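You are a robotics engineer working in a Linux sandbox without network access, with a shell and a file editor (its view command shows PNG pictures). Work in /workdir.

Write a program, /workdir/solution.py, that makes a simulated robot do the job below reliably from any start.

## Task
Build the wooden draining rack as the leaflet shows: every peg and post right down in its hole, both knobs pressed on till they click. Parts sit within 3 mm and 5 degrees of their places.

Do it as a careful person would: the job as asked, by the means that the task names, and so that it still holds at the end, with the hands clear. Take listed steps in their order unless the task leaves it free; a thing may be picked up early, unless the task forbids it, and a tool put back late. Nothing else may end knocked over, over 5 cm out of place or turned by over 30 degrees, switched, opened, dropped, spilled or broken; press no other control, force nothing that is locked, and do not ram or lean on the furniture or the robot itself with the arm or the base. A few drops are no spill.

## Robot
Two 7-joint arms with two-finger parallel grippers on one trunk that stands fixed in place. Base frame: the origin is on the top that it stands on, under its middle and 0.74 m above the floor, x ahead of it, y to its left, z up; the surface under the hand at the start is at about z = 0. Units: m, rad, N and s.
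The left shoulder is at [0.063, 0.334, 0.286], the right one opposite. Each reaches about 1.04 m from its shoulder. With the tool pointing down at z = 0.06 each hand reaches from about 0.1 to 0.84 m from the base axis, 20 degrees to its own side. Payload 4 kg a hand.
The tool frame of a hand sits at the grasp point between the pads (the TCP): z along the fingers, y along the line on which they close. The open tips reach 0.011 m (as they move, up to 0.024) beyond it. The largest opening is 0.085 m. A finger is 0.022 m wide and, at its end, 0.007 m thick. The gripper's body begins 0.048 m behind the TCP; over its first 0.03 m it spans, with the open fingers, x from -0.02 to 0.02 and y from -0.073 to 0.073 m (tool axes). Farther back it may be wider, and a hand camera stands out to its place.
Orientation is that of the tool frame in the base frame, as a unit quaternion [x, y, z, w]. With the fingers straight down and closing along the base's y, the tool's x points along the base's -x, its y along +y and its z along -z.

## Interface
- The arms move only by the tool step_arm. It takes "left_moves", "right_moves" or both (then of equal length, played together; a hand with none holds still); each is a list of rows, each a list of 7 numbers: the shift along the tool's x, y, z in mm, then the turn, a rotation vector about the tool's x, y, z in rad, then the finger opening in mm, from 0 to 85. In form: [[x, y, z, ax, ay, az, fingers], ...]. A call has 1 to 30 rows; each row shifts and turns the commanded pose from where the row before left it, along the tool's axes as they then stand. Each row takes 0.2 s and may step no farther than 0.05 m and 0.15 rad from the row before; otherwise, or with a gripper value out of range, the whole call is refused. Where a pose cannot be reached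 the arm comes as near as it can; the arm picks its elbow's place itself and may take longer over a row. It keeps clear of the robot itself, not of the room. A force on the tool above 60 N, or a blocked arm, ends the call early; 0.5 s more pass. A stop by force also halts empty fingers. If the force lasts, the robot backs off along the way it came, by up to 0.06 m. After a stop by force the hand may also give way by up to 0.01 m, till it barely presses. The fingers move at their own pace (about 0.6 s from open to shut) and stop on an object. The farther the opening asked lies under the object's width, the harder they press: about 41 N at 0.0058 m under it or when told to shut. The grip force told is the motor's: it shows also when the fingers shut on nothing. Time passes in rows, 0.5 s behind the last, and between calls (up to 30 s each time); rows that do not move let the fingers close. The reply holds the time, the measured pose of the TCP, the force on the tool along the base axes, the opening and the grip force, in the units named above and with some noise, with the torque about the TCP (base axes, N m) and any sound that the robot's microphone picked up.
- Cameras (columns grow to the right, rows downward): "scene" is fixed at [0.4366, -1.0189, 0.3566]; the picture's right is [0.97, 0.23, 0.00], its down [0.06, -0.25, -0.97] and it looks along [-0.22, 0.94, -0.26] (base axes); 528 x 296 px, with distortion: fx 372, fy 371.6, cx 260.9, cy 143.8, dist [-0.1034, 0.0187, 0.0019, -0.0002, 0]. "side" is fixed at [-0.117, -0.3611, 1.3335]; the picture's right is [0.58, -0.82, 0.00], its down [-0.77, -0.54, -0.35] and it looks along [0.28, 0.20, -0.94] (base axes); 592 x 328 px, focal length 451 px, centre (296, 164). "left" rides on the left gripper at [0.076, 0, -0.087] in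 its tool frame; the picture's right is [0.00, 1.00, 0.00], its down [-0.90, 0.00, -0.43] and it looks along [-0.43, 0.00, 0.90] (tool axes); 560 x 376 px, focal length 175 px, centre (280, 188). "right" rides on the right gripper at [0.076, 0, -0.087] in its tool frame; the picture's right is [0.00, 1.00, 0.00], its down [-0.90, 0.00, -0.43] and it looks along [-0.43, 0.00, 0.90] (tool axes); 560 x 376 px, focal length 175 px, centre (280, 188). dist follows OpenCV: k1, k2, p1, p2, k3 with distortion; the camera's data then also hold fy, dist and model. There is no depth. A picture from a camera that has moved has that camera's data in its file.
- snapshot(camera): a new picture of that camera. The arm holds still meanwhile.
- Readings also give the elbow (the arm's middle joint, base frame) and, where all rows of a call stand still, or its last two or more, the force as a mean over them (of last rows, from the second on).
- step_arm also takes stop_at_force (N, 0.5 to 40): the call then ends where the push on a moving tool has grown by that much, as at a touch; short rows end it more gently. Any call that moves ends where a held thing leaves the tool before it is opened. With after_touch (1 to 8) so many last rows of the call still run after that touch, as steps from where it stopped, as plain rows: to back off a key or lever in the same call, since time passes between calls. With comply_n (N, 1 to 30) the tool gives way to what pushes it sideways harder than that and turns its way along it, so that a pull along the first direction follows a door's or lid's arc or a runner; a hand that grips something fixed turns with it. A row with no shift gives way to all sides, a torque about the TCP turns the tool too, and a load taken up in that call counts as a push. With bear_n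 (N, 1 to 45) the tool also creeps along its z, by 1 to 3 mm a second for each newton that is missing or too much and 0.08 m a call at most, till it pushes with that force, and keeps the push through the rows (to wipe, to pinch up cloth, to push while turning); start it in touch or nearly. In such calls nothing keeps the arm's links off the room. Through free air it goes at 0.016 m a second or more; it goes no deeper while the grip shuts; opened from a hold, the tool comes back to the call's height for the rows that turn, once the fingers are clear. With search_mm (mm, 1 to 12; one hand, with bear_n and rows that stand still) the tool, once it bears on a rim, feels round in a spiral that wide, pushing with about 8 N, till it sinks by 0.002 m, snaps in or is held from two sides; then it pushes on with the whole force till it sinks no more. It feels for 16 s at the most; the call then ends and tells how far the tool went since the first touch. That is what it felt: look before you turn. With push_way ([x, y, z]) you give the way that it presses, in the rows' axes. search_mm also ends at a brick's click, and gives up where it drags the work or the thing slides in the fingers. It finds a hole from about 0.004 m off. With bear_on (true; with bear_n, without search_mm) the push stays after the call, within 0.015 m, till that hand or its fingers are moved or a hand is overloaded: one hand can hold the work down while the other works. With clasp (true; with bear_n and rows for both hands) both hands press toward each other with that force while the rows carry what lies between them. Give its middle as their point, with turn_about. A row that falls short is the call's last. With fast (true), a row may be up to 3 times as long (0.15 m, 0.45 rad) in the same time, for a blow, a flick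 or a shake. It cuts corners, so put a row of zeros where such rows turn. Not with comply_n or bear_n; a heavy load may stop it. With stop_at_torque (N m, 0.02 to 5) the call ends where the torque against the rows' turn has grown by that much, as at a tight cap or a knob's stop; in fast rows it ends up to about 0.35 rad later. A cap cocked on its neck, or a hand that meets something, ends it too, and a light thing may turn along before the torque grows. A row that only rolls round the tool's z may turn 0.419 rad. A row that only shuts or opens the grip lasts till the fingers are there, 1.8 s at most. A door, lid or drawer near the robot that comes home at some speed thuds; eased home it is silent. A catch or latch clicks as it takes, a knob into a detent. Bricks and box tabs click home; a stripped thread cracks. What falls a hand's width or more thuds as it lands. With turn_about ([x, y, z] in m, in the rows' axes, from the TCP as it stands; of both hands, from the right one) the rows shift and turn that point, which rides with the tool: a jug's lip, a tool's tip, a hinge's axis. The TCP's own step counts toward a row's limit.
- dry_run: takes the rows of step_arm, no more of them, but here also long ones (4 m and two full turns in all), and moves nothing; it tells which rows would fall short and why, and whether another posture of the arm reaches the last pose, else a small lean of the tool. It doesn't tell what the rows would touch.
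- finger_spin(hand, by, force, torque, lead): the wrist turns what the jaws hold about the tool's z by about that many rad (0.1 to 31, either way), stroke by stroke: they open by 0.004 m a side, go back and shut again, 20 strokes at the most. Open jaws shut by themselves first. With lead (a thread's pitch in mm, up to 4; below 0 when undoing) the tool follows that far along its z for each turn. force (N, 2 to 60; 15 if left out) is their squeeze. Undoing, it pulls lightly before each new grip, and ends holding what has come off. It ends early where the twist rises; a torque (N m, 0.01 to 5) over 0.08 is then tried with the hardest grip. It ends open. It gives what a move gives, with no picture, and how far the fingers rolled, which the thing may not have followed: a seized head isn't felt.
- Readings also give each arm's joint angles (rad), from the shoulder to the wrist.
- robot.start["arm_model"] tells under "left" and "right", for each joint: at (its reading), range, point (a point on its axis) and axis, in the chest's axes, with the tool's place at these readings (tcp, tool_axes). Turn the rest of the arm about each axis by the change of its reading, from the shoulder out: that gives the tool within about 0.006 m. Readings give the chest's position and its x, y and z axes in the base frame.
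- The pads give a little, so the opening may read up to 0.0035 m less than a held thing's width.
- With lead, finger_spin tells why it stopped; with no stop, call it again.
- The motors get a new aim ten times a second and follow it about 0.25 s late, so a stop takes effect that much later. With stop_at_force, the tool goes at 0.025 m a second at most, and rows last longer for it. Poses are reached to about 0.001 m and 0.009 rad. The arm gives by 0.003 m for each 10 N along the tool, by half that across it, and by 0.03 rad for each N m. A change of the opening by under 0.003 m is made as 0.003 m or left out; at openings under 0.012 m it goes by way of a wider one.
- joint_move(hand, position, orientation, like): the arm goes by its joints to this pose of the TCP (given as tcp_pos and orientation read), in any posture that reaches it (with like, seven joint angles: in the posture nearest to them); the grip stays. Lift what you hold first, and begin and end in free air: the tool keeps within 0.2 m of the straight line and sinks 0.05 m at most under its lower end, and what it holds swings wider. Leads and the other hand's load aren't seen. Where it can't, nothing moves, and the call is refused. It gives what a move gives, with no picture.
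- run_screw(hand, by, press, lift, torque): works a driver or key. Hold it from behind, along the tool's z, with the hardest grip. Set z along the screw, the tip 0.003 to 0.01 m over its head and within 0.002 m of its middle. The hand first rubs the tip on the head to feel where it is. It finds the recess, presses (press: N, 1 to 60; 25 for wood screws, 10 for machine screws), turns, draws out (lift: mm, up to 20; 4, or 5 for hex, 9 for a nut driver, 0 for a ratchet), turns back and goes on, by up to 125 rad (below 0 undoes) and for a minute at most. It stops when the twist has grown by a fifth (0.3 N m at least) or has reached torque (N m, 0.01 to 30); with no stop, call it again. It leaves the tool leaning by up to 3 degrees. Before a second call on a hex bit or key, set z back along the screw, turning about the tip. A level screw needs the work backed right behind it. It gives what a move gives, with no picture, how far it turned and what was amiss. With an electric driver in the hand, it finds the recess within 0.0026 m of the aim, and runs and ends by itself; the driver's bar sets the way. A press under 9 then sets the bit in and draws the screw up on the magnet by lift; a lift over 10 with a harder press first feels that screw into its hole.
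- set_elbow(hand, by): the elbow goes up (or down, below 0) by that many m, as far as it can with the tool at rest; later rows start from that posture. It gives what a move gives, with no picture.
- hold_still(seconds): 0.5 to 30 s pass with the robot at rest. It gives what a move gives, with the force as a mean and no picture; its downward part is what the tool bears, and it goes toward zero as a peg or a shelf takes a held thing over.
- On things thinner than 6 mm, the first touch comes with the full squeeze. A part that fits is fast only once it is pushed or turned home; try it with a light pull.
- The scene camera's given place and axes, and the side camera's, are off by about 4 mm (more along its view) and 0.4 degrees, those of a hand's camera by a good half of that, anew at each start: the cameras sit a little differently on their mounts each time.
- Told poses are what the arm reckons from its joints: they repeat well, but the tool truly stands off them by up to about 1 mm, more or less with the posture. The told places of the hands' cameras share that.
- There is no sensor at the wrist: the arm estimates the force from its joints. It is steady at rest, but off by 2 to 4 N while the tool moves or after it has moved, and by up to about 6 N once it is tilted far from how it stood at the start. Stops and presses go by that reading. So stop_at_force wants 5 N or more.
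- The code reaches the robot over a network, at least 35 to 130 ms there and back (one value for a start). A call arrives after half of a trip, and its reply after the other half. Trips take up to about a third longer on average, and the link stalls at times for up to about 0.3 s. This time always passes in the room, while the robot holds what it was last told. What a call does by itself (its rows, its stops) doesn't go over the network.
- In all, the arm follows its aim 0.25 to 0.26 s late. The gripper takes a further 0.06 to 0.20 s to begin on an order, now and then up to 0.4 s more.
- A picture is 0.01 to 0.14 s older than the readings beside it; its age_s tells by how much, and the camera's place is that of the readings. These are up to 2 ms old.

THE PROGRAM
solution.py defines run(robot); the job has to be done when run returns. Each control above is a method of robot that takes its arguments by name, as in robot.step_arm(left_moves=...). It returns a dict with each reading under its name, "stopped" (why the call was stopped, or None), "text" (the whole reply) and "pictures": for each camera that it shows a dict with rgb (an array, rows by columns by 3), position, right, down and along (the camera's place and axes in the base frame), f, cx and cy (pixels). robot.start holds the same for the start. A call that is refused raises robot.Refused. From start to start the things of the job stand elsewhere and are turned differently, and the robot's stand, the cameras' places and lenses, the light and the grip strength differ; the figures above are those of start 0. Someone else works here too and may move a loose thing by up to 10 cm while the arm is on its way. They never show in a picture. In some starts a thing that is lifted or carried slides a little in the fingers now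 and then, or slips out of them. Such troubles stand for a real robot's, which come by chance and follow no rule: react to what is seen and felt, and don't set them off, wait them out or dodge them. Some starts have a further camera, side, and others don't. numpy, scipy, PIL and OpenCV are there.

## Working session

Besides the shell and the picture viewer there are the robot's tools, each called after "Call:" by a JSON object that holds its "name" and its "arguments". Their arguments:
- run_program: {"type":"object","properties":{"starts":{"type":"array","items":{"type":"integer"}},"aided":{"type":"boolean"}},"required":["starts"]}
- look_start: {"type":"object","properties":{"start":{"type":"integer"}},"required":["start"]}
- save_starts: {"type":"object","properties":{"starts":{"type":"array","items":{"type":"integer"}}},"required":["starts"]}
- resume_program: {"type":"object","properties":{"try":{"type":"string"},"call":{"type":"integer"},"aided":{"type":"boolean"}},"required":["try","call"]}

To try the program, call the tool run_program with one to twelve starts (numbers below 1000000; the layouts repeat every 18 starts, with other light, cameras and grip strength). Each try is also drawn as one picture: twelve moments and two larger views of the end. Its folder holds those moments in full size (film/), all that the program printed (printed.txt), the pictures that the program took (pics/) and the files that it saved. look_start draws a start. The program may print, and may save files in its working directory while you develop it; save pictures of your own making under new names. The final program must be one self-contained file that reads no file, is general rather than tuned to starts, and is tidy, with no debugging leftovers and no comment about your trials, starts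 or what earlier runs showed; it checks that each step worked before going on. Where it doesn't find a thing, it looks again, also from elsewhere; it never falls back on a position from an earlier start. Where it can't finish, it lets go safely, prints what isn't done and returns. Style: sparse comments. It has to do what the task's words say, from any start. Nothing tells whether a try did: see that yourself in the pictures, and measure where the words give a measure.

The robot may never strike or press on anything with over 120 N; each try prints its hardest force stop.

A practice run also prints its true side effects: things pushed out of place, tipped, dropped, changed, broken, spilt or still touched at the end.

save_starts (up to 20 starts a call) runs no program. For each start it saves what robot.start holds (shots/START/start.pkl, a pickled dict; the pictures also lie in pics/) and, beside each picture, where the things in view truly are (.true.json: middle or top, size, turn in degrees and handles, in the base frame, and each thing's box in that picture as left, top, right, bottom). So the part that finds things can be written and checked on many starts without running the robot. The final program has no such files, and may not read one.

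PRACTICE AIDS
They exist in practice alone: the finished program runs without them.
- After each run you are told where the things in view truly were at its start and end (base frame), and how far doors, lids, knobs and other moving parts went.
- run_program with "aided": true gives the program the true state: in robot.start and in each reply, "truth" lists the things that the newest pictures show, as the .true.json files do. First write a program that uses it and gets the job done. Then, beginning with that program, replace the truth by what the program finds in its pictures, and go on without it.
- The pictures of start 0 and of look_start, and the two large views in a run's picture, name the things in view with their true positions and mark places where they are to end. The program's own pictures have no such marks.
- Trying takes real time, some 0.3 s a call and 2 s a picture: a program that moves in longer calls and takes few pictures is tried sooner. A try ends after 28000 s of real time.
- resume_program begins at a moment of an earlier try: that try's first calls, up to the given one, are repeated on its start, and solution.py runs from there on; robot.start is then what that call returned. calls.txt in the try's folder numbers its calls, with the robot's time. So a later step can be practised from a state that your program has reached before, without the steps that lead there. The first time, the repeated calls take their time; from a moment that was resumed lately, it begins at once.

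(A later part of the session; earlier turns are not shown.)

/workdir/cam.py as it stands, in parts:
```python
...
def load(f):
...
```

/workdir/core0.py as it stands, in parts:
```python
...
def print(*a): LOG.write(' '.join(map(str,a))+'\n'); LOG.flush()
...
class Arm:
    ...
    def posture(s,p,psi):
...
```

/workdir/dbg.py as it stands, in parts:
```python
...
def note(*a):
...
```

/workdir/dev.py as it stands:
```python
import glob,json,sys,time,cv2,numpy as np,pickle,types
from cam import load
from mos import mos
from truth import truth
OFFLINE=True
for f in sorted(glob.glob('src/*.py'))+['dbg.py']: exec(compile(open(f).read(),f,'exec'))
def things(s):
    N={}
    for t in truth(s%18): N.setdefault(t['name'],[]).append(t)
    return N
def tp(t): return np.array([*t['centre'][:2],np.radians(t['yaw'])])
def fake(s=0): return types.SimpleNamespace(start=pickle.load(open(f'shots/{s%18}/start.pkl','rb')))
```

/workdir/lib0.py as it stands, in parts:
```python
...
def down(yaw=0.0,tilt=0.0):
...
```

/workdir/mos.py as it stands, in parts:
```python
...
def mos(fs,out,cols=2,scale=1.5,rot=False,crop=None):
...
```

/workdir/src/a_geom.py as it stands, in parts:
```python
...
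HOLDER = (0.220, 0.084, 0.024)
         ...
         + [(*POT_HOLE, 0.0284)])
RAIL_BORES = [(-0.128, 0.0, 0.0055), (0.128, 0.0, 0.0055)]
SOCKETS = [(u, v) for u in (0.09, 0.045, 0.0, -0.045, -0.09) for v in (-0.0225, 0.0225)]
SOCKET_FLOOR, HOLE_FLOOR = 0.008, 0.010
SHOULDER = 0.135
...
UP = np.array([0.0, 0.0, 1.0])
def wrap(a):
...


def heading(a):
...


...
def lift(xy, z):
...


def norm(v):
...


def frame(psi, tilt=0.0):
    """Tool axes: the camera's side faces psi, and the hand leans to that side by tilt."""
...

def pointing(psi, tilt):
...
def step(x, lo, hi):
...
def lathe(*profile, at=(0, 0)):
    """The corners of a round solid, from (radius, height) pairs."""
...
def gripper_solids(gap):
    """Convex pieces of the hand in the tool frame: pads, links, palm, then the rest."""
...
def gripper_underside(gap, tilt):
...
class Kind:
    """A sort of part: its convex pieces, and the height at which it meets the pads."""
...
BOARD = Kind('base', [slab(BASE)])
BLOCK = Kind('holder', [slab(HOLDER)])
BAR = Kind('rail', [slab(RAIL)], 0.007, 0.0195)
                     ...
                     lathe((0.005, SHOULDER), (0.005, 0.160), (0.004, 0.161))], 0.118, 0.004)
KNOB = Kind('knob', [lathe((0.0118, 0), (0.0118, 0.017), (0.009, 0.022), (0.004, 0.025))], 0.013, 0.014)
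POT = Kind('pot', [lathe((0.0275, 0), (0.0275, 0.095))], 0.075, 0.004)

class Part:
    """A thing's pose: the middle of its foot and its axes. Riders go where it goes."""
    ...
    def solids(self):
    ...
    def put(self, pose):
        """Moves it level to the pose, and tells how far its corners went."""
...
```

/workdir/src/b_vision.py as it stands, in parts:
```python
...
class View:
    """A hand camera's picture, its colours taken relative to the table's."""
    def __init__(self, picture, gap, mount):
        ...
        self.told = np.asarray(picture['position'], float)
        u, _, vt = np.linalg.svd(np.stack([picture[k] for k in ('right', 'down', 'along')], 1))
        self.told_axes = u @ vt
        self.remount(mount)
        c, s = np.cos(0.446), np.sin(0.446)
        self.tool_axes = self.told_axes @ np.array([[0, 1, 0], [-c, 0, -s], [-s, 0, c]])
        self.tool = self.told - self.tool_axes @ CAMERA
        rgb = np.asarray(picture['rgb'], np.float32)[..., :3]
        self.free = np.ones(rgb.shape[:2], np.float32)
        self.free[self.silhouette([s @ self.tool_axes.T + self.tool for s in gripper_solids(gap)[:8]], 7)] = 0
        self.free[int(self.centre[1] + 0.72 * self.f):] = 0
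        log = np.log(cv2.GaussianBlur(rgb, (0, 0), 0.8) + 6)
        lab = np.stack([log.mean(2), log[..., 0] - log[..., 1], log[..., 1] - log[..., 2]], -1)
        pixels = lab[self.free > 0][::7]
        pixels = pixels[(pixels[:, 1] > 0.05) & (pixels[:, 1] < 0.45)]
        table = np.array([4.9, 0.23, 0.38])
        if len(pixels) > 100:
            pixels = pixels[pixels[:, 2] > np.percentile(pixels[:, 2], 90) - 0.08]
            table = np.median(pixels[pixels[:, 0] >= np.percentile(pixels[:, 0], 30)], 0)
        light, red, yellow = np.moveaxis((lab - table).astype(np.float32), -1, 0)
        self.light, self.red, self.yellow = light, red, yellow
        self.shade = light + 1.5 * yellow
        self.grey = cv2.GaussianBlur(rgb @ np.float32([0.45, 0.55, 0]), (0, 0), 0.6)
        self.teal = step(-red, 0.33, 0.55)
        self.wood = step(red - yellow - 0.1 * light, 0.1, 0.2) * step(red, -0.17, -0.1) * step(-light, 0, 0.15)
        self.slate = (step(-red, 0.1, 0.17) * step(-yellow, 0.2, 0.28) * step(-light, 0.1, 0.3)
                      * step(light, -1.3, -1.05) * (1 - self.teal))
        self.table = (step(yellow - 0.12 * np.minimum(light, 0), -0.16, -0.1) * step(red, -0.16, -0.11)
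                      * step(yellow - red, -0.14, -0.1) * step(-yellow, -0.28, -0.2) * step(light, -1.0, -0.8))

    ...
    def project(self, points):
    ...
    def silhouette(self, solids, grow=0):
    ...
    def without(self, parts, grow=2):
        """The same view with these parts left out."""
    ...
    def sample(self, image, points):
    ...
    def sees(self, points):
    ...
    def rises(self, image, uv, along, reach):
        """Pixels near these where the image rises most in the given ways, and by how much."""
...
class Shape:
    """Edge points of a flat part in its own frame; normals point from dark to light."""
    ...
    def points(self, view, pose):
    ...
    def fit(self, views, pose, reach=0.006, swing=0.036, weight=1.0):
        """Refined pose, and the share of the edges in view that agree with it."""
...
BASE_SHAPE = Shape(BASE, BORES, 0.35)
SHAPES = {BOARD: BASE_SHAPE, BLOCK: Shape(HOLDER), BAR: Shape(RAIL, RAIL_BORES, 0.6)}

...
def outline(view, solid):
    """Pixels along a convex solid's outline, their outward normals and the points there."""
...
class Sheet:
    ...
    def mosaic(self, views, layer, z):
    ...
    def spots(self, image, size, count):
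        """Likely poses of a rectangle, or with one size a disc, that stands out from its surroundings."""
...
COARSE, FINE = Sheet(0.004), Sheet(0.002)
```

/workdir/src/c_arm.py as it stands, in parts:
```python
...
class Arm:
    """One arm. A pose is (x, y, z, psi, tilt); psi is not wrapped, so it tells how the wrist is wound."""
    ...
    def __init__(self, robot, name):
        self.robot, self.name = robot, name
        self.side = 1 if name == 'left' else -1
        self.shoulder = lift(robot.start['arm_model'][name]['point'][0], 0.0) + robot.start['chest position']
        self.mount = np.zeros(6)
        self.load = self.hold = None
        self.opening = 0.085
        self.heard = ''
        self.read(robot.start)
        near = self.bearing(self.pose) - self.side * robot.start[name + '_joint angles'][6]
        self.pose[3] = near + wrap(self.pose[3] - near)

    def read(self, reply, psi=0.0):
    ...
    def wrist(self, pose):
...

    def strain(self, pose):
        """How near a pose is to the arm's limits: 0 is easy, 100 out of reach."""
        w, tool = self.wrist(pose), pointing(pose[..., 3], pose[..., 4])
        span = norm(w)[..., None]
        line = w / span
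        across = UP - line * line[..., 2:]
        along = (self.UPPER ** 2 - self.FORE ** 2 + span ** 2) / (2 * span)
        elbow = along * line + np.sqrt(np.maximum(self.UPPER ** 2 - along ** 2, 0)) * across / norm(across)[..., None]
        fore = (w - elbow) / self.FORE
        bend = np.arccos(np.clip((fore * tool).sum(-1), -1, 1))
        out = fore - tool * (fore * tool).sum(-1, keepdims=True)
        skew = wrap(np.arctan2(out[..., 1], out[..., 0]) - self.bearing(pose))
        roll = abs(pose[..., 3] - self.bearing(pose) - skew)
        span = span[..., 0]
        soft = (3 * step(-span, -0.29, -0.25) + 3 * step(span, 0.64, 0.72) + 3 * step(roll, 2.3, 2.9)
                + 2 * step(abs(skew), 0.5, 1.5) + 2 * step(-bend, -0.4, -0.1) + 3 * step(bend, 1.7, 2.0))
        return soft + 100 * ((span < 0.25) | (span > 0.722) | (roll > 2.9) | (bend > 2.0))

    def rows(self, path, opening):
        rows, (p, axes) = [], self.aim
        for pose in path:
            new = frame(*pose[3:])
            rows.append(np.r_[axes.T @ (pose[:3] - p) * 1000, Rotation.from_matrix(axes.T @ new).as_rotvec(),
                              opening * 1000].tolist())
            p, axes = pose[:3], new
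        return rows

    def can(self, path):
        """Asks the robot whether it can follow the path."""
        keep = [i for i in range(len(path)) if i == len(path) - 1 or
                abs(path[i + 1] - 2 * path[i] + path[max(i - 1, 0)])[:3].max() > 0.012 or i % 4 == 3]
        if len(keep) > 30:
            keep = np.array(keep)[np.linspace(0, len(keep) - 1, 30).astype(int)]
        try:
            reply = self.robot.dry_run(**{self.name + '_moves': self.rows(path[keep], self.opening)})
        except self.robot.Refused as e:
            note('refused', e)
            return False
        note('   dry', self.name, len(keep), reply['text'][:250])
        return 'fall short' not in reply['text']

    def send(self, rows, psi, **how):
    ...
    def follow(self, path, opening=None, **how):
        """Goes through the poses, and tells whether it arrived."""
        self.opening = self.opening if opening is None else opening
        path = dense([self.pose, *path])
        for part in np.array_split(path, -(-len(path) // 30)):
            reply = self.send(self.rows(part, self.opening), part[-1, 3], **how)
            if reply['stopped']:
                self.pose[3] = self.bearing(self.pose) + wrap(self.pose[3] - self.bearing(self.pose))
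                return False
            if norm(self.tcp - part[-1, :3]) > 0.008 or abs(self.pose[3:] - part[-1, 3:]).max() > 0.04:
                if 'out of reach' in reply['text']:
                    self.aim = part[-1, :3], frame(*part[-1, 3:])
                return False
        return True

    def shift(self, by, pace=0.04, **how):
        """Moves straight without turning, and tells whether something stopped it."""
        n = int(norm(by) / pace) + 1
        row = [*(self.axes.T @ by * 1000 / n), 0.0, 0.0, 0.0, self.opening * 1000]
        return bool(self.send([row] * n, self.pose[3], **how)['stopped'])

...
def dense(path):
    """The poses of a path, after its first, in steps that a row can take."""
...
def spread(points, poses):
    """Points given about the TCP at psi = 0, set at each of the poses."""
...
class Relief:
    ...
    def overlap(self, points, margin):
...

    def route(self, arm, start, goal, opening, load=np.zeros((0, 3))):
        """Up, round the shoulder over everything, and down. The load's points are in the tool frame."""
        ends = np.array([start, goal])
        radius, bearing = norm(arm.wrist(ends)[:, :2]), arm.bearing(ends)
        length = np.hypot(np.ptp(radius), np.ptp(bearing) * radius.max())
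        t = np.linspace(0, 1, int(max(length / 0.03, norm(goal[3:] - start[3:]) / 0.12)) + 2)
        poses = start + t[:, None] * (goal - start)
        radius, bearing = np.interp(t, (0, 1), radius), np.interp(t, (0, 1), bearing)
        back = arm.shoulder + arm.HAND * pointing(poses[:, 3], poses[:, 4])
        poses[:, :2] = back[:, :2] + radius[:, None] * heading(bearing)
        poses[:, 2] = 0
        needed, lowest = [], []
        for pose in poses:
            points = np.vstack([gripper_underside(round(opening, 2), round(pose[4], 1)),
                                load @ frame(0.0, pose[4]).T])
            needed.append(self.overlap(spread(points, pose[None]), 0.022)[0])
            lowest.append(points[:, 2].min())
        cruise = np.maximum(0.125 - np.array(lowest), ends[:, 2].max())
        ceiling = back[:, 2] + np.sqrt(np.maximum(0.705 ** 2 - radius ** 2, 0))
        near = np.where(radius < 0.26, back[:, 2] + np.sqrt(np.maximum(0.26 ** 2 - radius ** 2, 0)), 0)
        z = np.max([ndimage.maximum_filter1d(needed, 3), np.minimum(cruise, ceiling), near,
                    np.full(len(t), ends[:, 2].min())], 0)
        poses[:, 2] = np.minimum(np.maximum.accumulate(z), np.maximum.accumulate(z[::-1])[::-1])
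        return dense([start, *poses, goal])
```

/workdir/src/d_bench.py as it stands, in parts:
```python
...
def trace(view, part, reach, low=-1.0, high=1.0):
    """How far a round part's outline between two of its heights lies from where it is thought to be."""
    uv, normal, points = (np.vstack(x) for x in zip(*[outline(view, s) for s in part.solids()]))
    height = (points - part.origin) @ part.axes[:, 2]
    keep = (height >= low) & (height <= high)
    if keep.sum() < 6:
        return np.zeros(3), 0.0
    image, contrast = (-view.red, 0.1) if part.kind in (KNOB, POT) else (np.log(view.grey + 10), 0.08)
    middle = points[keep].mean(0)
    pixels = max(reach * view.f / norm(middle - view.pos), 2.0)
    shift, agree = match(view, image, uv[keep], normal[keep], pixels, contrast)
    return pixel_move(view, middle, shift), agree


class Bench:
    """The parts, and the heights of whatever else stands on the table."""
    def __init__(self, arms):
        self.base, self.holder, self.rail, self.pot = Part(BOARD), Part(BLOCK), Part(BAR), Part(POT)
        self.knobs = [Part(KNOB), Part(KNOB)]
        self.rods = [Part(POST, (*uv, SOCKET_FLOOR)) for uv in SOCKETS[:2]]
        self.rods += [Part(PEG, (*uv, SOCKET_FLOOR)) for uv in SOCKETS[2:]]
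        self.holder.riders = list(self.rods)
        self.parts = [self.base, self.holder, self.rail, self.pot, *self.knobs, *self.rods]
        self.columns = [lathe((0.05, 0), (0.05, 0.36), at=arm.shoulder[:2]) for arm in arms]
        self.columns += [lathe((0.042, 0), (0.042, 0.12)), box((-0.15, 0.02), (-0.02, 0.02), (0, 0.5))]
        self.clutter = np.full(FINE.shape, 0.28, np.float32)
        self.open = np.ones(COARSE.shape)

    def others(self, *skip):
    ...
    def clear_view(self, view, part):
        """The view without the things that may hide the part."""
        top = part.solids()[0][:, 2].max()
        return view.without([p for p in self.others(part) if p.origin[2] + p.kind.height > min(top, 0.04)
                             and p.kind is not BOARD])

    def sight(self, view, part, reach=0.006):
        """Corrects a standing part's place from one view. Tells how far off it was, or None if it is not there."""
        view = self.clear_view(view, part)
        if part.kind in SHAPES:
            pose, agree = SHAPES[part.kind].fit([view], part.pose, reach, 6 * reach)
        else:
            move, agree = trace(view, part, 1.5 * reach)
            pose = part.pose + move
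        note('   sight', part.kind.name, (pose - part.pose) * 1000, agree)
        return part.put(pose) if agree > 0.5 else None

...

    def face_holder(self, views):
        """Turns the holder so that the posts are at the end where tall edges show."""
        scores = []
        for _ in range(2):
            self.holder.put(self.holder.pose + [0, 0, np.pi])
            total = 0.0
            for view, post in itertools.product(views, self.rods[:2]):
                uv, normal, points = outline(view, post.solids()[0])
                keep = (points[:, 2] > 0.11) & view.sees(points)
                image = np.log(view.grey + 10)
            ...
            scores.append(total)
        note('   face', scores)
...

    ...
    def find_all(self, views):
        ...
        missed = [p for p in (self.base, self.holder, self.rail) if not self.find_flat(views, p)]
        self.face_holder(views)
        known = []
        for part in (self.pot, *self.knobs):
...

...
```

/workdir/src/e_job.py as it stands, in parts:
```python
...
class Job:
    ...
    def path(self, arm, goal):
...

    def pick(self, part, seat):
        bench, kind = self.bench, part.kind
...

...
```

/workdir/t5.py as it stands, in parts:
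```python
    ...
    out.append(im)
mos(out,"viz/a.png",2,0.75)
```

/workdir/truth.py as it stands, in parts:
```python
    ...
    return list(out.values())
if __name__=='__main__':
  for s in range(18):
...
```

```bash
cd /workdir && sed -n '/plan knob/,$p' runs/010_start25/log.txt | grep -v "look#" | cut -c1-170 | sed -n '1,14p'; echo; tac runs/010_start30/log.txt | sed '/plan pot/q' | tac | cut -c1-170 | sed -n '1,12p'; grep -B14 "RESULT peg 0 \[0.1 0.6 20\|RESULT peg 0 \[0.1 0.2 18" runs/010_start30/log.txt | grep -v " dry\|t[0-9]* 1 " | cut -c1-150
```

```text
plan knob (3.890 l 0.150) (3.910 l 0.150) (4.000 l 0.150)
   dry left 10 left hand would fall short: row 6 (row 6: the arm would meet the other arm; short by 0.007 m and 0.035 rad; another posture of the arm reaches the last pos
   dry left 10 left hand would fall short: row 6 (row 6: the arm would meet the other arm; short by 0.007 m and 0.035 rad; another posture of the arm reaches the last pos
   dry left 8 left hand would fall short: row 5 (row 5: the arm would meet the other arm; short by 0.013 m and 0.035 rad; another posture of the arm reaches the last pose
   dry left 8 left hand would fall short: row 5 (row 5: the arm would meet the other arm; short by 0.013 m and 0.035 rad; another posture of the arm reaches the last pose
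   dry left 11 left hand would fall short: row 6, 7, 8, 9, 10, 11 (row 6: the arm would meet the other arm; short by 0.057 m and 0.244 rad; no clear posture reaches the l
   dry left 11 left hand would fall short: row 6, 7, 8, 9, 10, 11 (row 6: the arm would meet the other arm; short by 0.057 m and 0.244 rad; no clear posture reaches the l
   dry left 7 every row is in reach
   dry left 5 every row is in reach
      l t207 16 [167.5 -290.0 71.3] 0.291 0.454 F0,0,1 g42.0    
   dry left 20 left hand would fall short: row 4, 5, 6, 7, 8, 9, 10, 11, 12, 13, 14, 15, 16, 17, 18, 19, 20 (row 4: joint 6 at its end (1 is at the shoulder); short by 0.
   dry left 5 every row is in reach
   dry left 5 every row is in reach
      l t210 8 [165.6 -288.6 71.7] 0.686 0.450 F1,2,2 g42.0    

plan pot (0.850 l 0.150) (0.870 l 0.150) (1.500 l 0.300)
   dry left 13 left hand would fall short: row 3, 4, 5, 6, 7, 8, 9, 10, 11, 12, 13 (row 3: the arm would meet the other arm; short by 0.019 m and 0.227 rad; another postu
   dry left 12 left hand would fall short: row 3, 4, 5, 6, 7, 8, 9, 10, 11, 12 (row 3: the arm would meet the other arm; short by 0.011 m and 0.122 rad; another posture o
   dry left 15 left hand would fall short: row 3, 4, 5, 6, 7, 8, 9, 10, 11, 12, 13, 14, 15 (row 3: the arm would meet the other arm; short by 0.018 m and 0.175 rad; no cl
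   dry left 13 left hand would fall short: row 2, 3, 4, 5, 6, 7, 8, 9, 10, 11, 12, 13 (row 2: the arm would meet the other arm; short by 0.017 m and 0.052 rad; no clear p
   dry left 15 left hand would fall short: row 3, 4, 5, 6, 7, 8, 9, 10, 11, 12, 13, 14, 15 (row 3: the arm would meet the other arm; short by 0.018 m and 0.175 rad; no cl
   dry left 13 left hand would fall short: row 2, 3, 4, 5, 6, 7, 8, 9, 10, 11, 12, 13 (row 2: the arm would meet the other arm; short by 0.017 m and 0.052 rad; no clear p
   dry left 13 left hand would fall short: row 3, 4, 5, 6, 7, 8, 9, 10, 11, 12, 13 (row 3: the arm would meet the other arm; short by 0.019 m and 0.227 rad; another postu
   dry left 12 left hand would fall short: row 3, 4, 5, 6, 7, 8, 9, 10, 11, 12 (row 3: the arm would meet the other arm; short by 0.011 m and 0.122 rad; another posture o
      l t618 23 [278.8 121.6 324.9] 1.250 0.620 F-5,3,-8 g26.4    (left hand out of reach, approached as far as the arm can: row 6 (row 6: the arm would meet the other ar
   dry right 7 right hand would fall short: row 1, 2, 3, 4, 5, 6, 7 (row 1: joint 6 at its end (1 is at the shoulder); short by 0.1 m and 0.262 rad; another posture of th
   dry left 10 left hand would fall short: row 1, 2, 3, 4, 5, 6, 7, 8, 9, 10 (row 1: the arm would meet the other arm; short by 0.555 m and 0.681 rad; no clear posture re
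      l t329 23 [231.1 37.1 127.7] -0.142 0.154 F-1,0,2 g12.0 foot [229.7 36.4 37.8]   
    look#41 l
   sight base [-0.394 0.082 0.157] 0.854
   gauge [-1.2 8.1 -0.0] 0.320 head [0.061 -0.261 0.000] 0.000
    look#42 l
   sight base [0.230 -0.301 -0.160] 0.849
   gauge [-3.528 0.952 -0.000] 0.478 head [0.535 -0.036 0.000] 0.000
      l t336 9 [232.6 37.9 119.9] -0.142 0.154 F-0,-0,2 g12.0 foot [231.2 37.5 30.0] {'stop_a': 14} STOP  the force on the tool changed by as much as 
RESULT peg 0 [0.1 0.6 20.0]
--
      l t584 18 [293.0 115.9 127.1] 1.249 0.599 F-1,0,0 g11.6 foot [292.1 112.9 38.3]   
    look#67 l
   sight base [0.718 1.065 -2.395] 0.601
   gauge [-0.395 -0.120 0.000] 1.000 head [0.692 0.854 0.000] 0.000
    look#68 l
   sight base [0.5 -0.3 5.2] 0.601
   gauge [0.013 -0.755 -0.000] 1.000 head [0.404 1.106 0.000] 0.000
      l t591 9 [294.5 118.2 117.1] 1.248 0.602 F-0,-1,2 g11.6 foot [293.3 114.0 28.3] {'stop_a': 14} STOP  the force on the tool changed by as much as
RESULT peg 0 [0.1 0.2 18.3]
```

```bash
cd /workdir && cat > rep.py <<'EOF'
from dev import *
import dev
def states(d):
    S=[];f=open(d+'/state.pkl','rb')
    try:
        while 1: S.append(pickle.load(f))
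    except EOFError: pass
    fs=sorted(x for x in glob.glob(d+'/pics/*.png') if not x.split('/')[-1].startswith('000'))
    return {s['n']:dict(s,f=fs[s['n']-1]) for s in S}
def scene(s):
    B=Bench([Arm(fake(),n) for n in ('left','right')]); c=load(s['f'])
    for p,(o,a) in zip(B.parts,s['parts']): p.origin,p.axes=o.copy(),a.copy()
    B.holder.riders=[p for p in B.rods if abs(p.origin[2]-0.008)<1e-6]
    v=View(c,s['gap'],s['mount']); v.rgb=c['rgb']
    return B,v,(B.parts[s['load']] if s['load'] is not None else None)
def zoom(v,centre,w,h,K,parts=(),pts=None,label=''):
    x0,y0=int(np.clip(centre[0]-w/2,0,560-w)),int(np.clip(centre[1]-h/2,0,376-h))
    im=cv2.resize(v.rgb[y0:y0+h,x0:x0+w,::-1],None,fx=K,fy=K,interpolation=cv2.INTER_CUBIC)
    def dr(U,col):
        for u in U: cv2.circle(im,tuple(np.round((u-[x0,y0]+0.5)*K-0.5).astype(int)),0 if K<4 else 1,col,-1)
    for p in parts:
        for s in p.solids(): dr(outline(v,s)[0][::2],(0,255,0))
    if pts is not None: dr(v.project(pts),(0,0,255))
    cv2.putText(im,str(label),(2,12),0,0.45,(0,255,255),1)
    return im
if __name__=='__main__':
    out=[]
    for a in sys.argv[1:]:
        d,ns=a.split(':'); d=glob.glob('runs/'+d.replace('_','_start'))[0]; S=states(d)
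        for n in ns.split(','):
            B,v,p=scene(S[int(n)])
            out.append(zoom(v,(280,200),90,150,3,[p] if p else [],BASE_SHAPE.points(v,B.base.pose)[0],a.split(':')[0]+':'+n))
    mos(out,'viz/a.png',6,1)
EOF
grep -n "look#\|RESULT" runs/010_start18/log.txt | tail -7 | tr '\n' ' '; grep -A3 "look#" runs/010_start{18,19}/log.txt | grep -B3 "gauge" | grep "look\|gauge" | paste - - | awk '$(NF-5)<0.8' | cut -c10-150 | sed 's/runs.*gauge/gauge/' ; python3 rep.py 010_30:41,42,67,68,28,31
```

```text
484:    look#64 r 492:    look#65 r 499:    look#66 r 507:RESULT pot 0 [-1.0 -0.6 18.6] 508:    look#67 r 510:RESULT search [-1.241 -1.557 -2.632] 514:    look#68 r start18/log.txt:    look#28 r	gauge [1.540 -2.996 0.000] 0.611 head [0.842 -0.025 0.000] 0.612
start18/log.txt:    look#32 r	gauge [0.724 -0.293 0.000] 0.560 head [1.735 -2.155 0.000] 0.613
start19/log.txt:    look#20 r	gauge [-0.360 0.678 0.000] 0.693 head [-0.092 0.005 0.000] 0.000
start19/log.txt:    look#21 r	gauge [-1.232 -0.121 -0.000] 0.712 head [0.345 -0.023 0.000] 0.000
start19/log.txt:    look#29 l	gauge [0.302 0.512 0.000] 0.662 head [1.167 0.346 0.000] 0.548
start19/log.txt:    look#33 l	gauge [1.291 0.546 0.000] 0.570 head [1.308 0.030 0.000] 0.565
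```

View /workdir/viz/a.png

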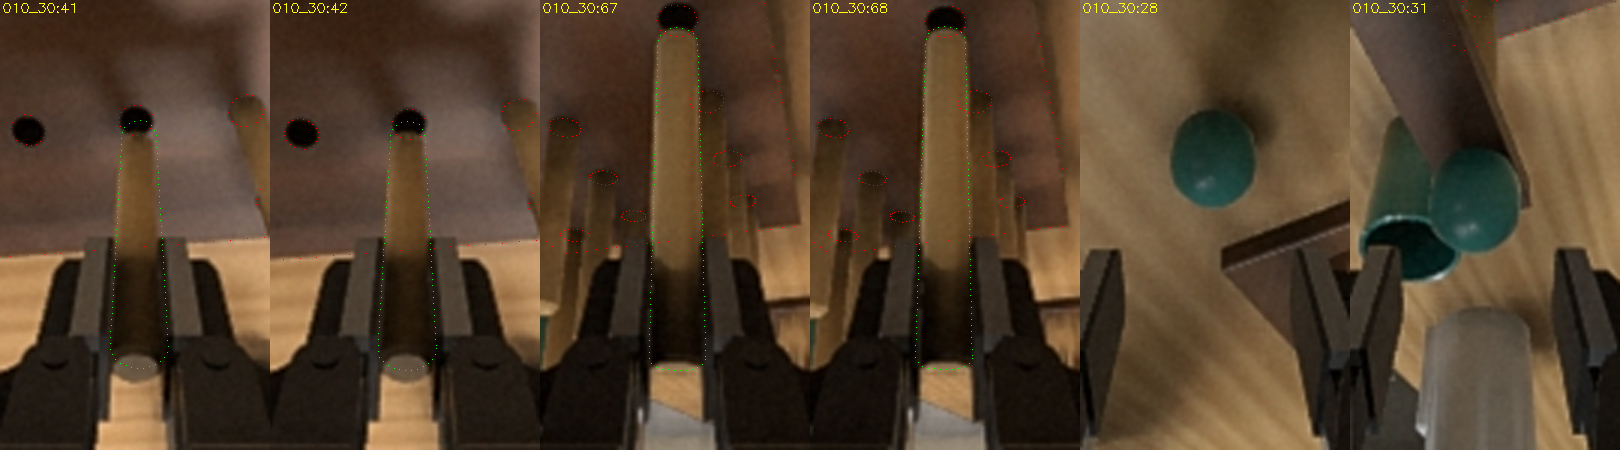

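```bash
cd /workdir && grep -B14 "look#41" runs/010_start30/log.txt | grep -v dry | cut -c1-140 | head -9; grep -h "sight holder" runs/010*/log.txt | awk '{print $NF}' | sort -n | tr '\n' ' '; cat > t6.py <<'EOF'
from rep import *
data=[]
for d in sorted(glob.glob('runs/010*')):
    S=states(d)
    for n,s in S.items():
        if n<15: continue
        B,v,p=scene(s)
        for k in B.knobs:
            if k is not p and norm(k.origin-v.pos)<0.2 and v.sees(k.origin) and v.sees(k.origin+0.025*UP) and v.sample(v.teal,k.origin+0.012*UP)>0.5: data.append((v,k))
print(len(data)); data=data[::3]
Z=np.array([0,0.002,0.005,0.009,0.013,0.017,0.021,0.0235,0.025]); r=np.array([0.008,0.0098,0.0112,0.0118,0.0118,0.011,0.0085,0.0055,0.002])
for it in range(6):
    KNOB.solids=[lathe(*zip(r,Z))]; A=[];b=[];ag=[]
    for v,k in data:
        m,a=trace(v,k,0.005); k.origin=k.origin+m; ag.append(a)
        uv,n,P=outline(v,k.solids()[0]); f,w=v.rises(v.red,uv,n,2.0); ok=(w>0.08)&v.sees(P)
        off=((f-uv)*n).sum(1); h=P[:,2]-k.origin[2]; rad=lift((P-k.origin)[:,:2],0); rad/=norm(rad)[:,None]
        g=((v.project(P+0.001*rad)-v.project(P))*n).sum(1)
        W=np.stack([np.interp(h,Z,e) for e in np.eye(len(Z))],1)*g[:,None]
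        A.append(W[ok]); b.append(off[ok])
    A=np.vstack(A);b=np.concatenate(b); dx=np.linalg.solve(A.T@A+30*np.eye(len(Z)),A.T@b); r=r+dx*0.001
    print((r*1000).round(1),np.std(b).round(2),np.mean(ag).round(2))
mos([zoom(v,v.project(k.origin+0.012*UP),50,50,4,[k]) for v,k in data[:8]],'viz/a.png',8,1)
EOF
python3 t6.py
```

```text
   check [0.000 -0.001 -0.000] 0.711
plan peg (2.000 l 0.150) (2.140 l 0.300) (2.180 l 0.300)
      l t317 22 [319.7 395.6 150.4] 0.046 0.154 F0,0,0 g30.4    
    look#40 l
   sight holder [3.548 -0.335 -2.394] 0.891
      l t318 1 [323.4 394.4 149.9] 0.046 0.148 F-2,1,-0 g30.4    
      l t321 2 [322.9 394.9 97.8] 0.046 0.148 F0,-1,2 g30.4  {'stop_a': 8}  
      l t322 2 [323.0 395.0 97.9] 0.046 0.148 F0,-1,2 g12.0    
      l t324 3 [322.9 395.4 122.9] 0.046 0.146 F-1,0,-0 g12.0 foot [322.3 395.4 33.0]   
0.625 0.632 0.655 0.655 0.667 0.702 0.706 0.754 0.766 0.769 0.877 0.891 0.905 0.909 0.912 0.927 0.932 0.948 0.950 0.952 0.953 0.986 1.000 1.000 1.000 1.000 1.000 1.000 1.000 1.000 1.000 1.000 1.000 1.000 1.000 1.000 1.000 1.000 1.000 1.000 1.000 1.000 1.000 1.000 22
[ 8.5 10.6 11.5 11.9 12.  11.2  9.   5.9  2. ] 0.6 0.95
[ 8.8 11.  11.5 11.9 12.  11.2  9.2  6.3  2. ] 0.64 0.91
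[ 9.  11.1 11.4 11.8 12.  11.1  9.2  6.7  2. ] 0.64 0.89
[ 9.2 11.2 11.3 11.8 12.  11.1  9.1  7.1  2. ] 0.63 0.9
[ 9.4 11.2 11.2 11.9 12.  11.   9.   7.3  2. ] 0.61 0.9
[ 9.7 11.3 11.1 11.9 12.  10.9  8.9  7.3  2. ] 0.61 0.9
```

View /workdir/viz/a.png

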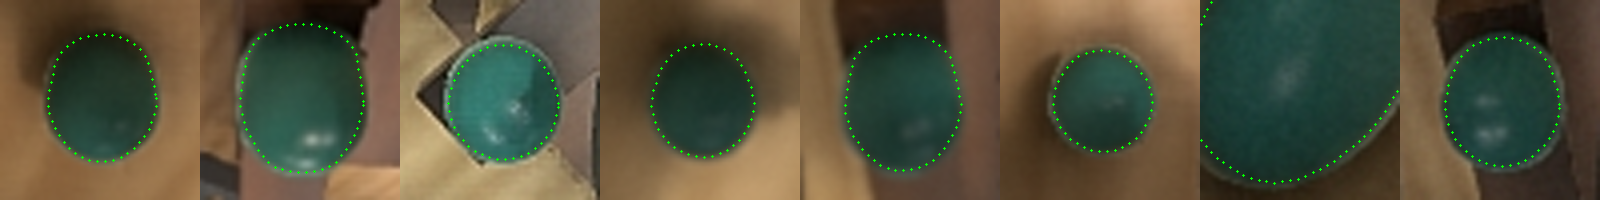

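```bash
cd /workdir && cat > t7.py <<'EOF'
from rep import *
out=[]
for d in sorted(glob.glob('runs/010*')):
    S=states(d); ns=[n for n,s in S.items() if s['load']==3]
    if not ns: continue
    for n in (ns[0]-1,ns[-1]):
        B,v,p=scene(S[n]); out.append(zoom(v,(280,220),140,240,2,[B.pot],BASE_SHAPE.points(v,B.base.pose)[0],d[-2:]+':%d'%n))
mos(out,'viz/a.png',6,1)
EOF
python3 t7.py; grep -h -A12 "plan pot" runs/010_start{18,19,24}/log.txt | grep "plan\|sight pot"; tail -n 32 runs/010_start{18,19}/log.txt | grep gauge
```

```text
plan pot (4.979 r 0.000) (5.019 r 0.000) (5.454 l 0.600)
   sight pot [-0.564 1.268 0.000] 0.673
plan pot (2.613 r 0.150) (2.693 r 0.150) (2.910 r 0.000)
   sight pot [1.140 -1.693 0.000] 0.762
plan pot (0.880 r 0.150) (0.900 r 0.150) (1.520 r 0.300)
   sight pot [-0.507 -2.661 0.000] 0.688
   gauge [0.564 -1.423 -0.000] 1.000 head [-2.897 -2.858 0.000] 0.201
   gauge [-1.513 -1.374 0.000] 1.000 head [-1.365 -1.335 0.000] 0.145
   gauge [-3.237 0.629 0.000] 0.980 head [-7.5 2.5 0.0] 0.260
   gauge [-0.269 0.615 -0.000] 1.000 head [-4.3 2.1 0.0] 0.234
   gauge [0.560 -0.185 0.000] 1.000 head [-4.3 1.7 0.0] 0.222
```

View /workdir/viz/a.png

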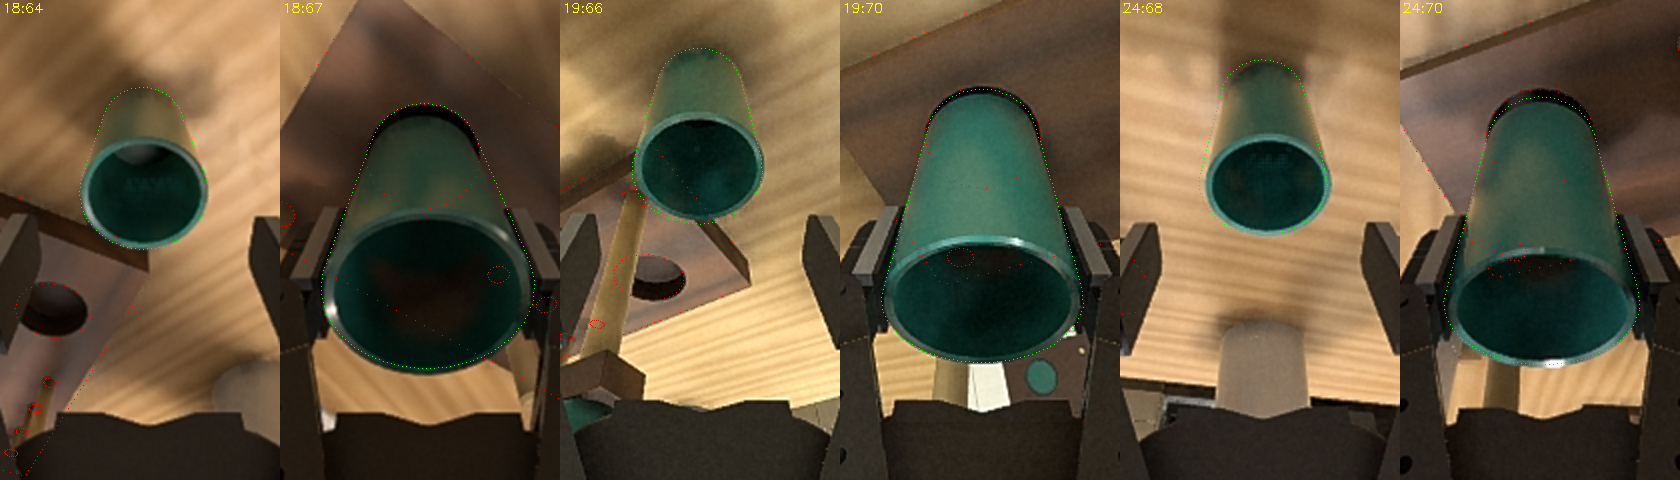

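```bash
cd /workdir && python3 - <<'EOF'
import re
def sub(f,a,b,cnt=1):
    s=open(f).read(); assert a in s,(f,a); open(f,'w').write(s.replace(a,b))
def cut(f,a,b,new):
    s=open(f).read(); i=s.index(a); j=s.index(b,i) if b else len(s); open(f,'w').write(s[:i]+new+s[j:])
G,V,A,B,E=['src/'+x for x in ('a_geom.py','b_vision.py','c_arm.py','d_bench.py','e_job.py')]
open('ed.py','w').write('''def sub(f,a,b):
    s=open(f).read(); assert a in s,(f,a); open(f,'w').write(s.replace(a,b))
def cut(f,a,b,new):
    s=open(f).read(); i=s.index(a); j=s.index(b,i) if b else len(s); open(f,'w').write(s[:i]+new+s[j:])
G,V,A,B,E=['src/'+x for x in ('a_geom.py','b_vision.py','c_arm.py','d_bench.py','e_job.py')]
''')
cut(G,"KNOB = Kind","POT = Kind","""KNOB = Kind('knob', [lathe((0.0095, 0), (0.0113, 0.003), (0.012, 0.012), (0.011, 0.017), (0.009, 0.021),
                           (0.006, 0.0238), (0.002, 0.025))], 0.013, 0.0175)
""")
sub(G,"RAIL_BORES = [(-0.128, 0.0, 0.0055), (0.128, 0.0, 0.0055)]","RAIL_BORES = [(-0.128, 0.0, 0.006), (0.128, 0.0, 0.006)]")
sub(G,"SOCKET_FLOOR, HOLE","SOCKET_BORES = [(u, v, 0.0087 if u > 0.08 else 0.0067) for u, v in SOCKETS]\nSOCKET_FLOOR, HOLE")
sub(V,"BLOCK: Shape(HOLDER)","BLOCK: Shape(HOLDER, SOCKET_BORES, 0.7)")
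sub(V,"""        self.teal = step(""","""        paint = np.exp(table[0] + np.array([[2, 1], [-1, 1], [-1, -2]]) @ table[1:] / 3)
        tones = cv2.GaussianBlur(rgb, (0, 0), 0.6) / np.float32(paint)
        self.gold, self.jade = tones @ np.float32([-0.3, 1, -0.35]), tones @ np.float32([-0.75, 1, 0])
        self.teal = step(""")
sub(V,"""        self.free = np.ones(rgb.shape[:2], np.float32)
        self.free[self.silhouette([s @ self.tool_axes.T + self.tool for s in gripper_solids(gap)[:8]], 7)] = 0
        self.free[int(self.centre[1] + 0.72 * self.f):] = 0
""","""        self.free = np.ones(rgb.shape[:2], np.float32)
        self.free[int(self.centre[1] + 0.72 * self.f):] = 0
        fingers = [s @ self.tool_axes.T + self.tool for s in gripper_solids(gap)[:8]]
        self.between = self.free * ~self.silhouette(fingers, 1)
        self.free[self.silhouette(fingers, 7)] = 0
""")
sub(V,"""    def pick(self""","""    def close_up(self):
        \"\"\"The same view, right up to the fingers.\"\"\"
        view = copy.copy(self)
        view.free = self.between
        return view

    def pick(self""")
cut(B,"    image, contrast = (-view.red","    middle = ","""    if part.kind is KNOB or (part.kind is POT and high > 0.05):
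        image, contrast = -view.red, 0.1
    else:
        image = view.jade if part.kind is POT else view.gold
        inside = np.percentile(view.pick(image, uv[keep] - 3 * normal[keep]), 70)
        contrast = 0.15 * max(inside, 0.1)
""")

cut(A,"    def strain(","    def rows(",'''    def posture(self, pose):
        """With the elbow up: the span from shoulder to wrist, and the wrist's bend, skew and roll."""
        w, tool = self.wrist(pose), pointing(pose[..., 3], pose[..., 4])
        span = norm(w)[..., None]
        line = w / span
        across = UP - line * line[..., 2:]
        along = (self.UPPER ** 2 - self.FORE ** 2 + span ** 2) / (2 * span)
        elbow = along * line + np.sqrt(np.maximum(self.UPPER ** 2 - along ** 2, 0)) * across / norm(across)[..., None]
        fore = (w - elbow) / self.FORE
        cosine = (fore * tool).sum(-1)
        out = fore - tool * cosine[..., None]
        skew = wrap(np.arctan2(out[..., 1], out[..., 0]) - self.bearing(pose))
        return span[..., 0], np.arccos(np.clip(cosine, -1, 1)), abs(skew), abs(pose[..., 3] - self.bearing(pose) - skew)

    def strain(self, pose):
        """How near a pose is to the arm's limits: 0 is easy, 100 out of reach."""
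        span, bend, skew, roll = self.posture(pose)
        other = norm((self.wrist(pose) + self.shoulder * (0, 2, 0))[..., :2])
        soft = (3 * step(-span, -0.29, -0.25) + 3 * step(span, 0.64, 0.72) + 3 * step(roll, 2.3, 2.9)
                + 2 * step(skew, 0.5, 1.5) + 2 * step(-bend, -0.4, -0.1) + 3 * step(bend, 1.6, 2.0)
                + 8 * step(-other, -0.22, -0.1))
        return soft + 100 * ((span < 0.25) | (span > 0.722) | (roll > 2.9) | (bend > 2.0))

''')
cut(A,"        keep = [i for i in range(len(path))","        try:","""        path = np.array([self.pose, *path])
        index, keep = np.arange(len(path)), [0, len(path) - 1]
        while len(keep) < 31:
            line = np.stack([np.interp(index, keep, c) for c in path[keep].T], 1)
            nearest = abs(path[:, None, 3] - path[keep, 3]) + 9 * (abs(index[:, None] - keep) > 12)
            off = norm((path - line) * (1, 1, 1, 0.1, 0.2)) + 0.02 * (nearest.min(1) > 0.5)
            if off.max() < 0.003:
                break
            keep = sorted(keep + [off.argmax()])
""")
sub(A,"self.rows(path[keep], self.opening)","self.rows(path[keep[1:]], self.opening)")
sub(A,"""        self.read(robot.start)
        near = self.bearing(self.pose) - self.side * robot.start[name + '_joint angles'][6]
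        self.pose[3] = near + wrap(self.pose[3] - near)
""","""        self.unwind(robot.start)

    def unwind(self, reply):
        self.read(reply)
        near = self.bearing(self.pose) - self.side * reply[self.name + '_joint angles'][6]
        self.pose[3] = near + wrap(self.pose[3] - near)
""")
cut(A,"""        for part in np.array_split(path""","    def shift(","""        for leg in np.array_split(path, -(-len(path) // 30)):
            reply = self.send(self.rows(leg, self.opening), leg[-1, 3], **how)
            if reply['stopped']:
                self.unwind(reply)
                return False
            if norm(self.tcp - leg[-1, :3]) > 0.008 or abs(self.pose[3:] - leg[-1, 3:]).max() > 0.04:
                self.unwind(reply)
                if 'out of reach' in reply['text']:
                    self.aim = leg[-1, :3], frame(*leg[-1, 3:])
                return False
        return True

    def swing(self, pose):
        \"\"\"Goes to a pose high above the table by the joints, into the posture with the elbow up.\"\"\"
        bearing = self.bearing(pose)
        like = [-bearing, 0.0, 0.0, 1.55, 0.0, 1.6, self.side * (bearing - pose[3])]
        try:
            self.unwind(self.robot.joint_move(hand=self.name, position=pose[:3].tolist(), like=like,
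                                              orientation=Rotation.from_matrix(frame(*pose[3:])).as_quat().tolist()))
        except self.robot.Refused as e:
            note('refused', e)
        note('swing', self.name, self.pose)
        return norm(self.tcp - pose[:3]) < 0.02

""")
cut(A,"    def route(",None,'''    def route(self, arm, start, goal, opening, load, via):
        """Up, round the shoulder over everything, and down. The load's points are in the tool frame."""
        ends = np.array([start, goal])
        knots = np.c_[norm(arm.wrist(ends)[:, :2]), arm.bearing(ends), ends[:, 3:]]
        if via:
            middle = knots[0] + np.array([[0.15], [0.85]]) * (knots[1] - knots[0])
            middle[:, 0], middle[:, 3] = via, 0
            knots = np.insert(knots, 1, middle, 0)
        counts = norm(np.diff(knots, axis=0) * (33, 33 * knots[:, 0].max(), 7.5, 7.5)).astype(int) + 2
        line = np.vstack([knots[:1]] + [np.linspace(a, b, n)[1:] for a, b, n in zip(knots, knots[1:], counts)])
        back = arm.shoulder + arm.HAND * pointing(line[:, 2], line[:, 3])
        poses = np.c_[back[:, :2] + line[:, :1] * heading(line[:, 1]), np.zeros(len(line)), line[:, 2:]]
        needed, lowest = [], []
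        for pose in poses:
            points = np.vstack([gripper_underside(round(opening, 2), round(pose[4], 1)),
                                load @ frame(0.0, pose[4]).T])
            needed.append(self.overlap(spread(points, pose[None]), 0.022)[0])
            lowest.append(points[:, 2].min())
        levels = np.arange(0, 0.5, 0.01)
        span, bend, _, _ = arm.posture(poses[:, None] + levels[:, None] * np.eye(5)[2])
        ceiling = (levels * ((span < 0.7) & (bend < 1.85))).max(1)
        floor = ((levels + 0.01) * (span < 0.255)).max(1)
        cruise = np.maximum(0.125 - np.array(lowest), ends[:, 2].max())
        z = np.max([ndimage.maximum_filter1d(needed, 3), np.minimum(cruise, ceiling), floor], 0)
        z[[0, -1]] = np.maximum(z[[0, -1]], ends[:, 2])
        poses[:, 2] = np.minimum(np.maximum.accumulate(z), np.maximum.accumulate(z[::-1])[::-1])
        return dense([start, *poses, goal])

    def routes(self, arm, start, goal, opening, load=np.zeros((0, 3))):
        """Several ways there, the easiest first."""
        paths = [self.route(arm, start, goal, opening, load, via) for via in (None, 0.42, 0.54, 0.32)]
        return sorted(paths, key=lambda p: arm.strain(p).max() + 0.1 * len(p) + 100 * (p[:, 2].max() > 0.47))
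''')

cut(B,"    def sight(","    def face_holder",'''    def refit(self, views, part, reach):
        """A standing part's pose as the views show it, and the share of its edges that agree."""
        views = [self.clear_view(v, part) for v in views]
        if part.kind in SHAPES:
            return SHAPES[part.kind].fit(views, part.pose, reach, 6 * reach)
        move, agree = trace(views[-1], part, 1.5 * reach)
        return part.pose + move, agree

    def sight(self, view, part):
        """Corrects a standing part's place from one view, and tells whether it is there."""
        pose, agree = self.refit([view], part, 0.006)
        note('   sight', part.kind.name, (pose - part.pose) * 1000, agree)
        if agree > 0.5:
            part.put(pose)
        return agree > 0.5

    def find_flat(self, views, part):
        layer, z = ('slate', 0.02) if part is self.holder else ('wood', part.kind.height - 0.002)
        size = np.ptp(part.kind.solids[0], axis=0)
        former, best = part.pose, (0.0, part.pose)
        for score, pose in COARSE.spots(COARSE.mosaic(views, layer, z) * self.open, size, 3):
            near = sorted(views, key=lambda v: norm(v.pos - lift(pose, 0)) - v.sees(lift(pose, z)))[:2]
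            pose[2] = former[2] + wrap(2 * (pose[2] - former[2])) / 2
            for flip in [0, np.pi][:(score > 0.25) * (1 + (part is self.base))]:
                part.put(pose + [0, 0, flip])
                fitted, agree = self.refit(near[::-1], part, 0.009)
                note('   find', part.kind.name, score, fitted, agree)
                if agree + score > best[0] and agree > 0.3:
                    best = (agree + score, fitted)
        part.put(best[1])
        if part is self.holder and self.rods[0] in part.riders:
            self.face_holder(views)
        return best[0] > 0

''')
sub(B,"        self.face_holder(views)\n        known = []","        known = []")
sub(B,"return view.without([p for p in self.others(part) if p.origin[2] + p.kind.height > min(top, 0.04)\n                             and p.kind is not BOARD])","return view.without([p for p in self.others(part) if p.solids()[-1][:, 2].max() > 0.04])")
sub(B,"        top = part.solids()[0][:, 2].max()\n","")
sub(B,"self.base, self.holder, self.rail, self.pot = Part(BOARD), Part(BLOCK), Part(BAR), Part(POT)","self.base, self.holder, self.rail, self.pot = Part(BOARD), Part(BLOCK), Part(BAR), Part(POT)")
sub(B,"        self.columns = [","        for part in (self.holder, self.pot):\n            part.put((-1.0, 0.0, 0.0))\n        self.columns = [")
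EOF
cat > t8.py <<'EOF'
from rep import *
import collections
R=collections.defaultdict(list)
for d in sorted(glob.glob('runs/010*')):
    S=states(d); row=collections.defaultdict(list)
    for n,s in S.items():
        if n<15: continue
        B,v,p=scene(s)
        if p and p.kind is not BAR:
            m,a=trace(v.close_up() if p.kind is KNOB else v,p,0.006,high=0.025); m=m@v.tool_axes*1000
            row[p.kind.name].append('%.1f,%.1f:%d'%(m[0],m[1],a*10))
        elif not p and B.holder.riders and min(norm(v.tool[:2]-r.origin[:2]) for r in B.holder.riders)<0.01:
            pose,a=B.refit([v],B.holder,0.006); row['holder'].append('%.1f:%d'%(norm((pose-B.holder.pose)[:2])*1000,a*10))
    if d[-2:] in('18','19','30'):
      for k in row: print(d[-2:],k,*row[k])
EOF
python3 t8.py
```

```text
18 holder 5.9:5 1.7:6 2.1:10 0.4:8 0.6:9 0.4:8 0.4:10 0.3:8 0.4:10 0.4:10
18 post -2.0,0.9:10 -0.9,0.2:10 -0.8,1.4:10
18 knob -0.5,0.4:10 2.9,0.2:9 1.8,-0.3:10 0.9,0.0:8
18 peg 1.2,0.2:10 1.4,0.5:10 0.9,0.1:10 0.0,-0.0:10 1.2,-0.0:10 0.4,0.2:10 0.4,0.2:10 0.4,0.0:10 0.1,0.4:10 0.5,-0.0:10 -0.9,1.2:10 -0.4,0.5:10 0.1,0.1:10
18 pot 0.1,-1.0:10 -0.4,0.4:10 -5.9,-0.9:10
19 holder 4.0:6 0.6:6 3.1:9 0.6:10 0.5:10 1.0:9 0.2:10 0.9:9 5.3:9 1.0:10
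19 post -0.4,-1.0:10 0.3,-0.3:10 -1.2,-0.4:6 -1.3,0.7:7
19 knob 0.0,-0.7:9 0.3,-0.5:9 0.2,-1.1:8 0.3,0.2:9
19 peg -2.1,1.3:10 -0.5,0.1:10 -2.4,1.1:10 -0.7,0.7:10 -0.1,-0.1:10 -2.9,0.5:10 -0.8,0.1:10 -2.5,1.2:10 -0.3,-0.2:10 1.2,-0.6:10 0.2,-0.3:10 -0.9,0.4:10 -1.7,0.1:9 0.2,-0.1:9
19 pot 1.5,-0.2:10 -1.8,0.5:10 -2.4,0.1:10 -2.1,-0.4:10
30 holder 0.4:6 0.3:7 0.7:9 0.3:9 3.7:9 0.4:9 1.0:10 0.5:9 2.5:10 1.7:10
30 post -1.5,0.0:10 0.8,-0.3:10 0.8,-0.9:8 0.1,0.0:7
30 knob 0.1,-1.4:9 1.8,1.0:8 0.7,-0.5:8 1.2,-0.5:9
30 peg -0.6,-0.6:9 -0.6,0.3:9 -4.2,-0.7:7 -4.0,-0.3:6 -4.9,-0.8:7 -7.0,-1.1:6 -6.7,-1.0:6 -7.1,-1.2:7 0.8,-0.9:7 -1.6,0.3:8 -0.2,-0.4:8 -0.9,-0.9:7 -1.2,-0.6:10 -0.6,0.1:9 -0.1,0.2:10 -1.2,-1.1:8 -0.5,-0.3:10 -0.8,0.2:10 -2.0,-0.1:10
```

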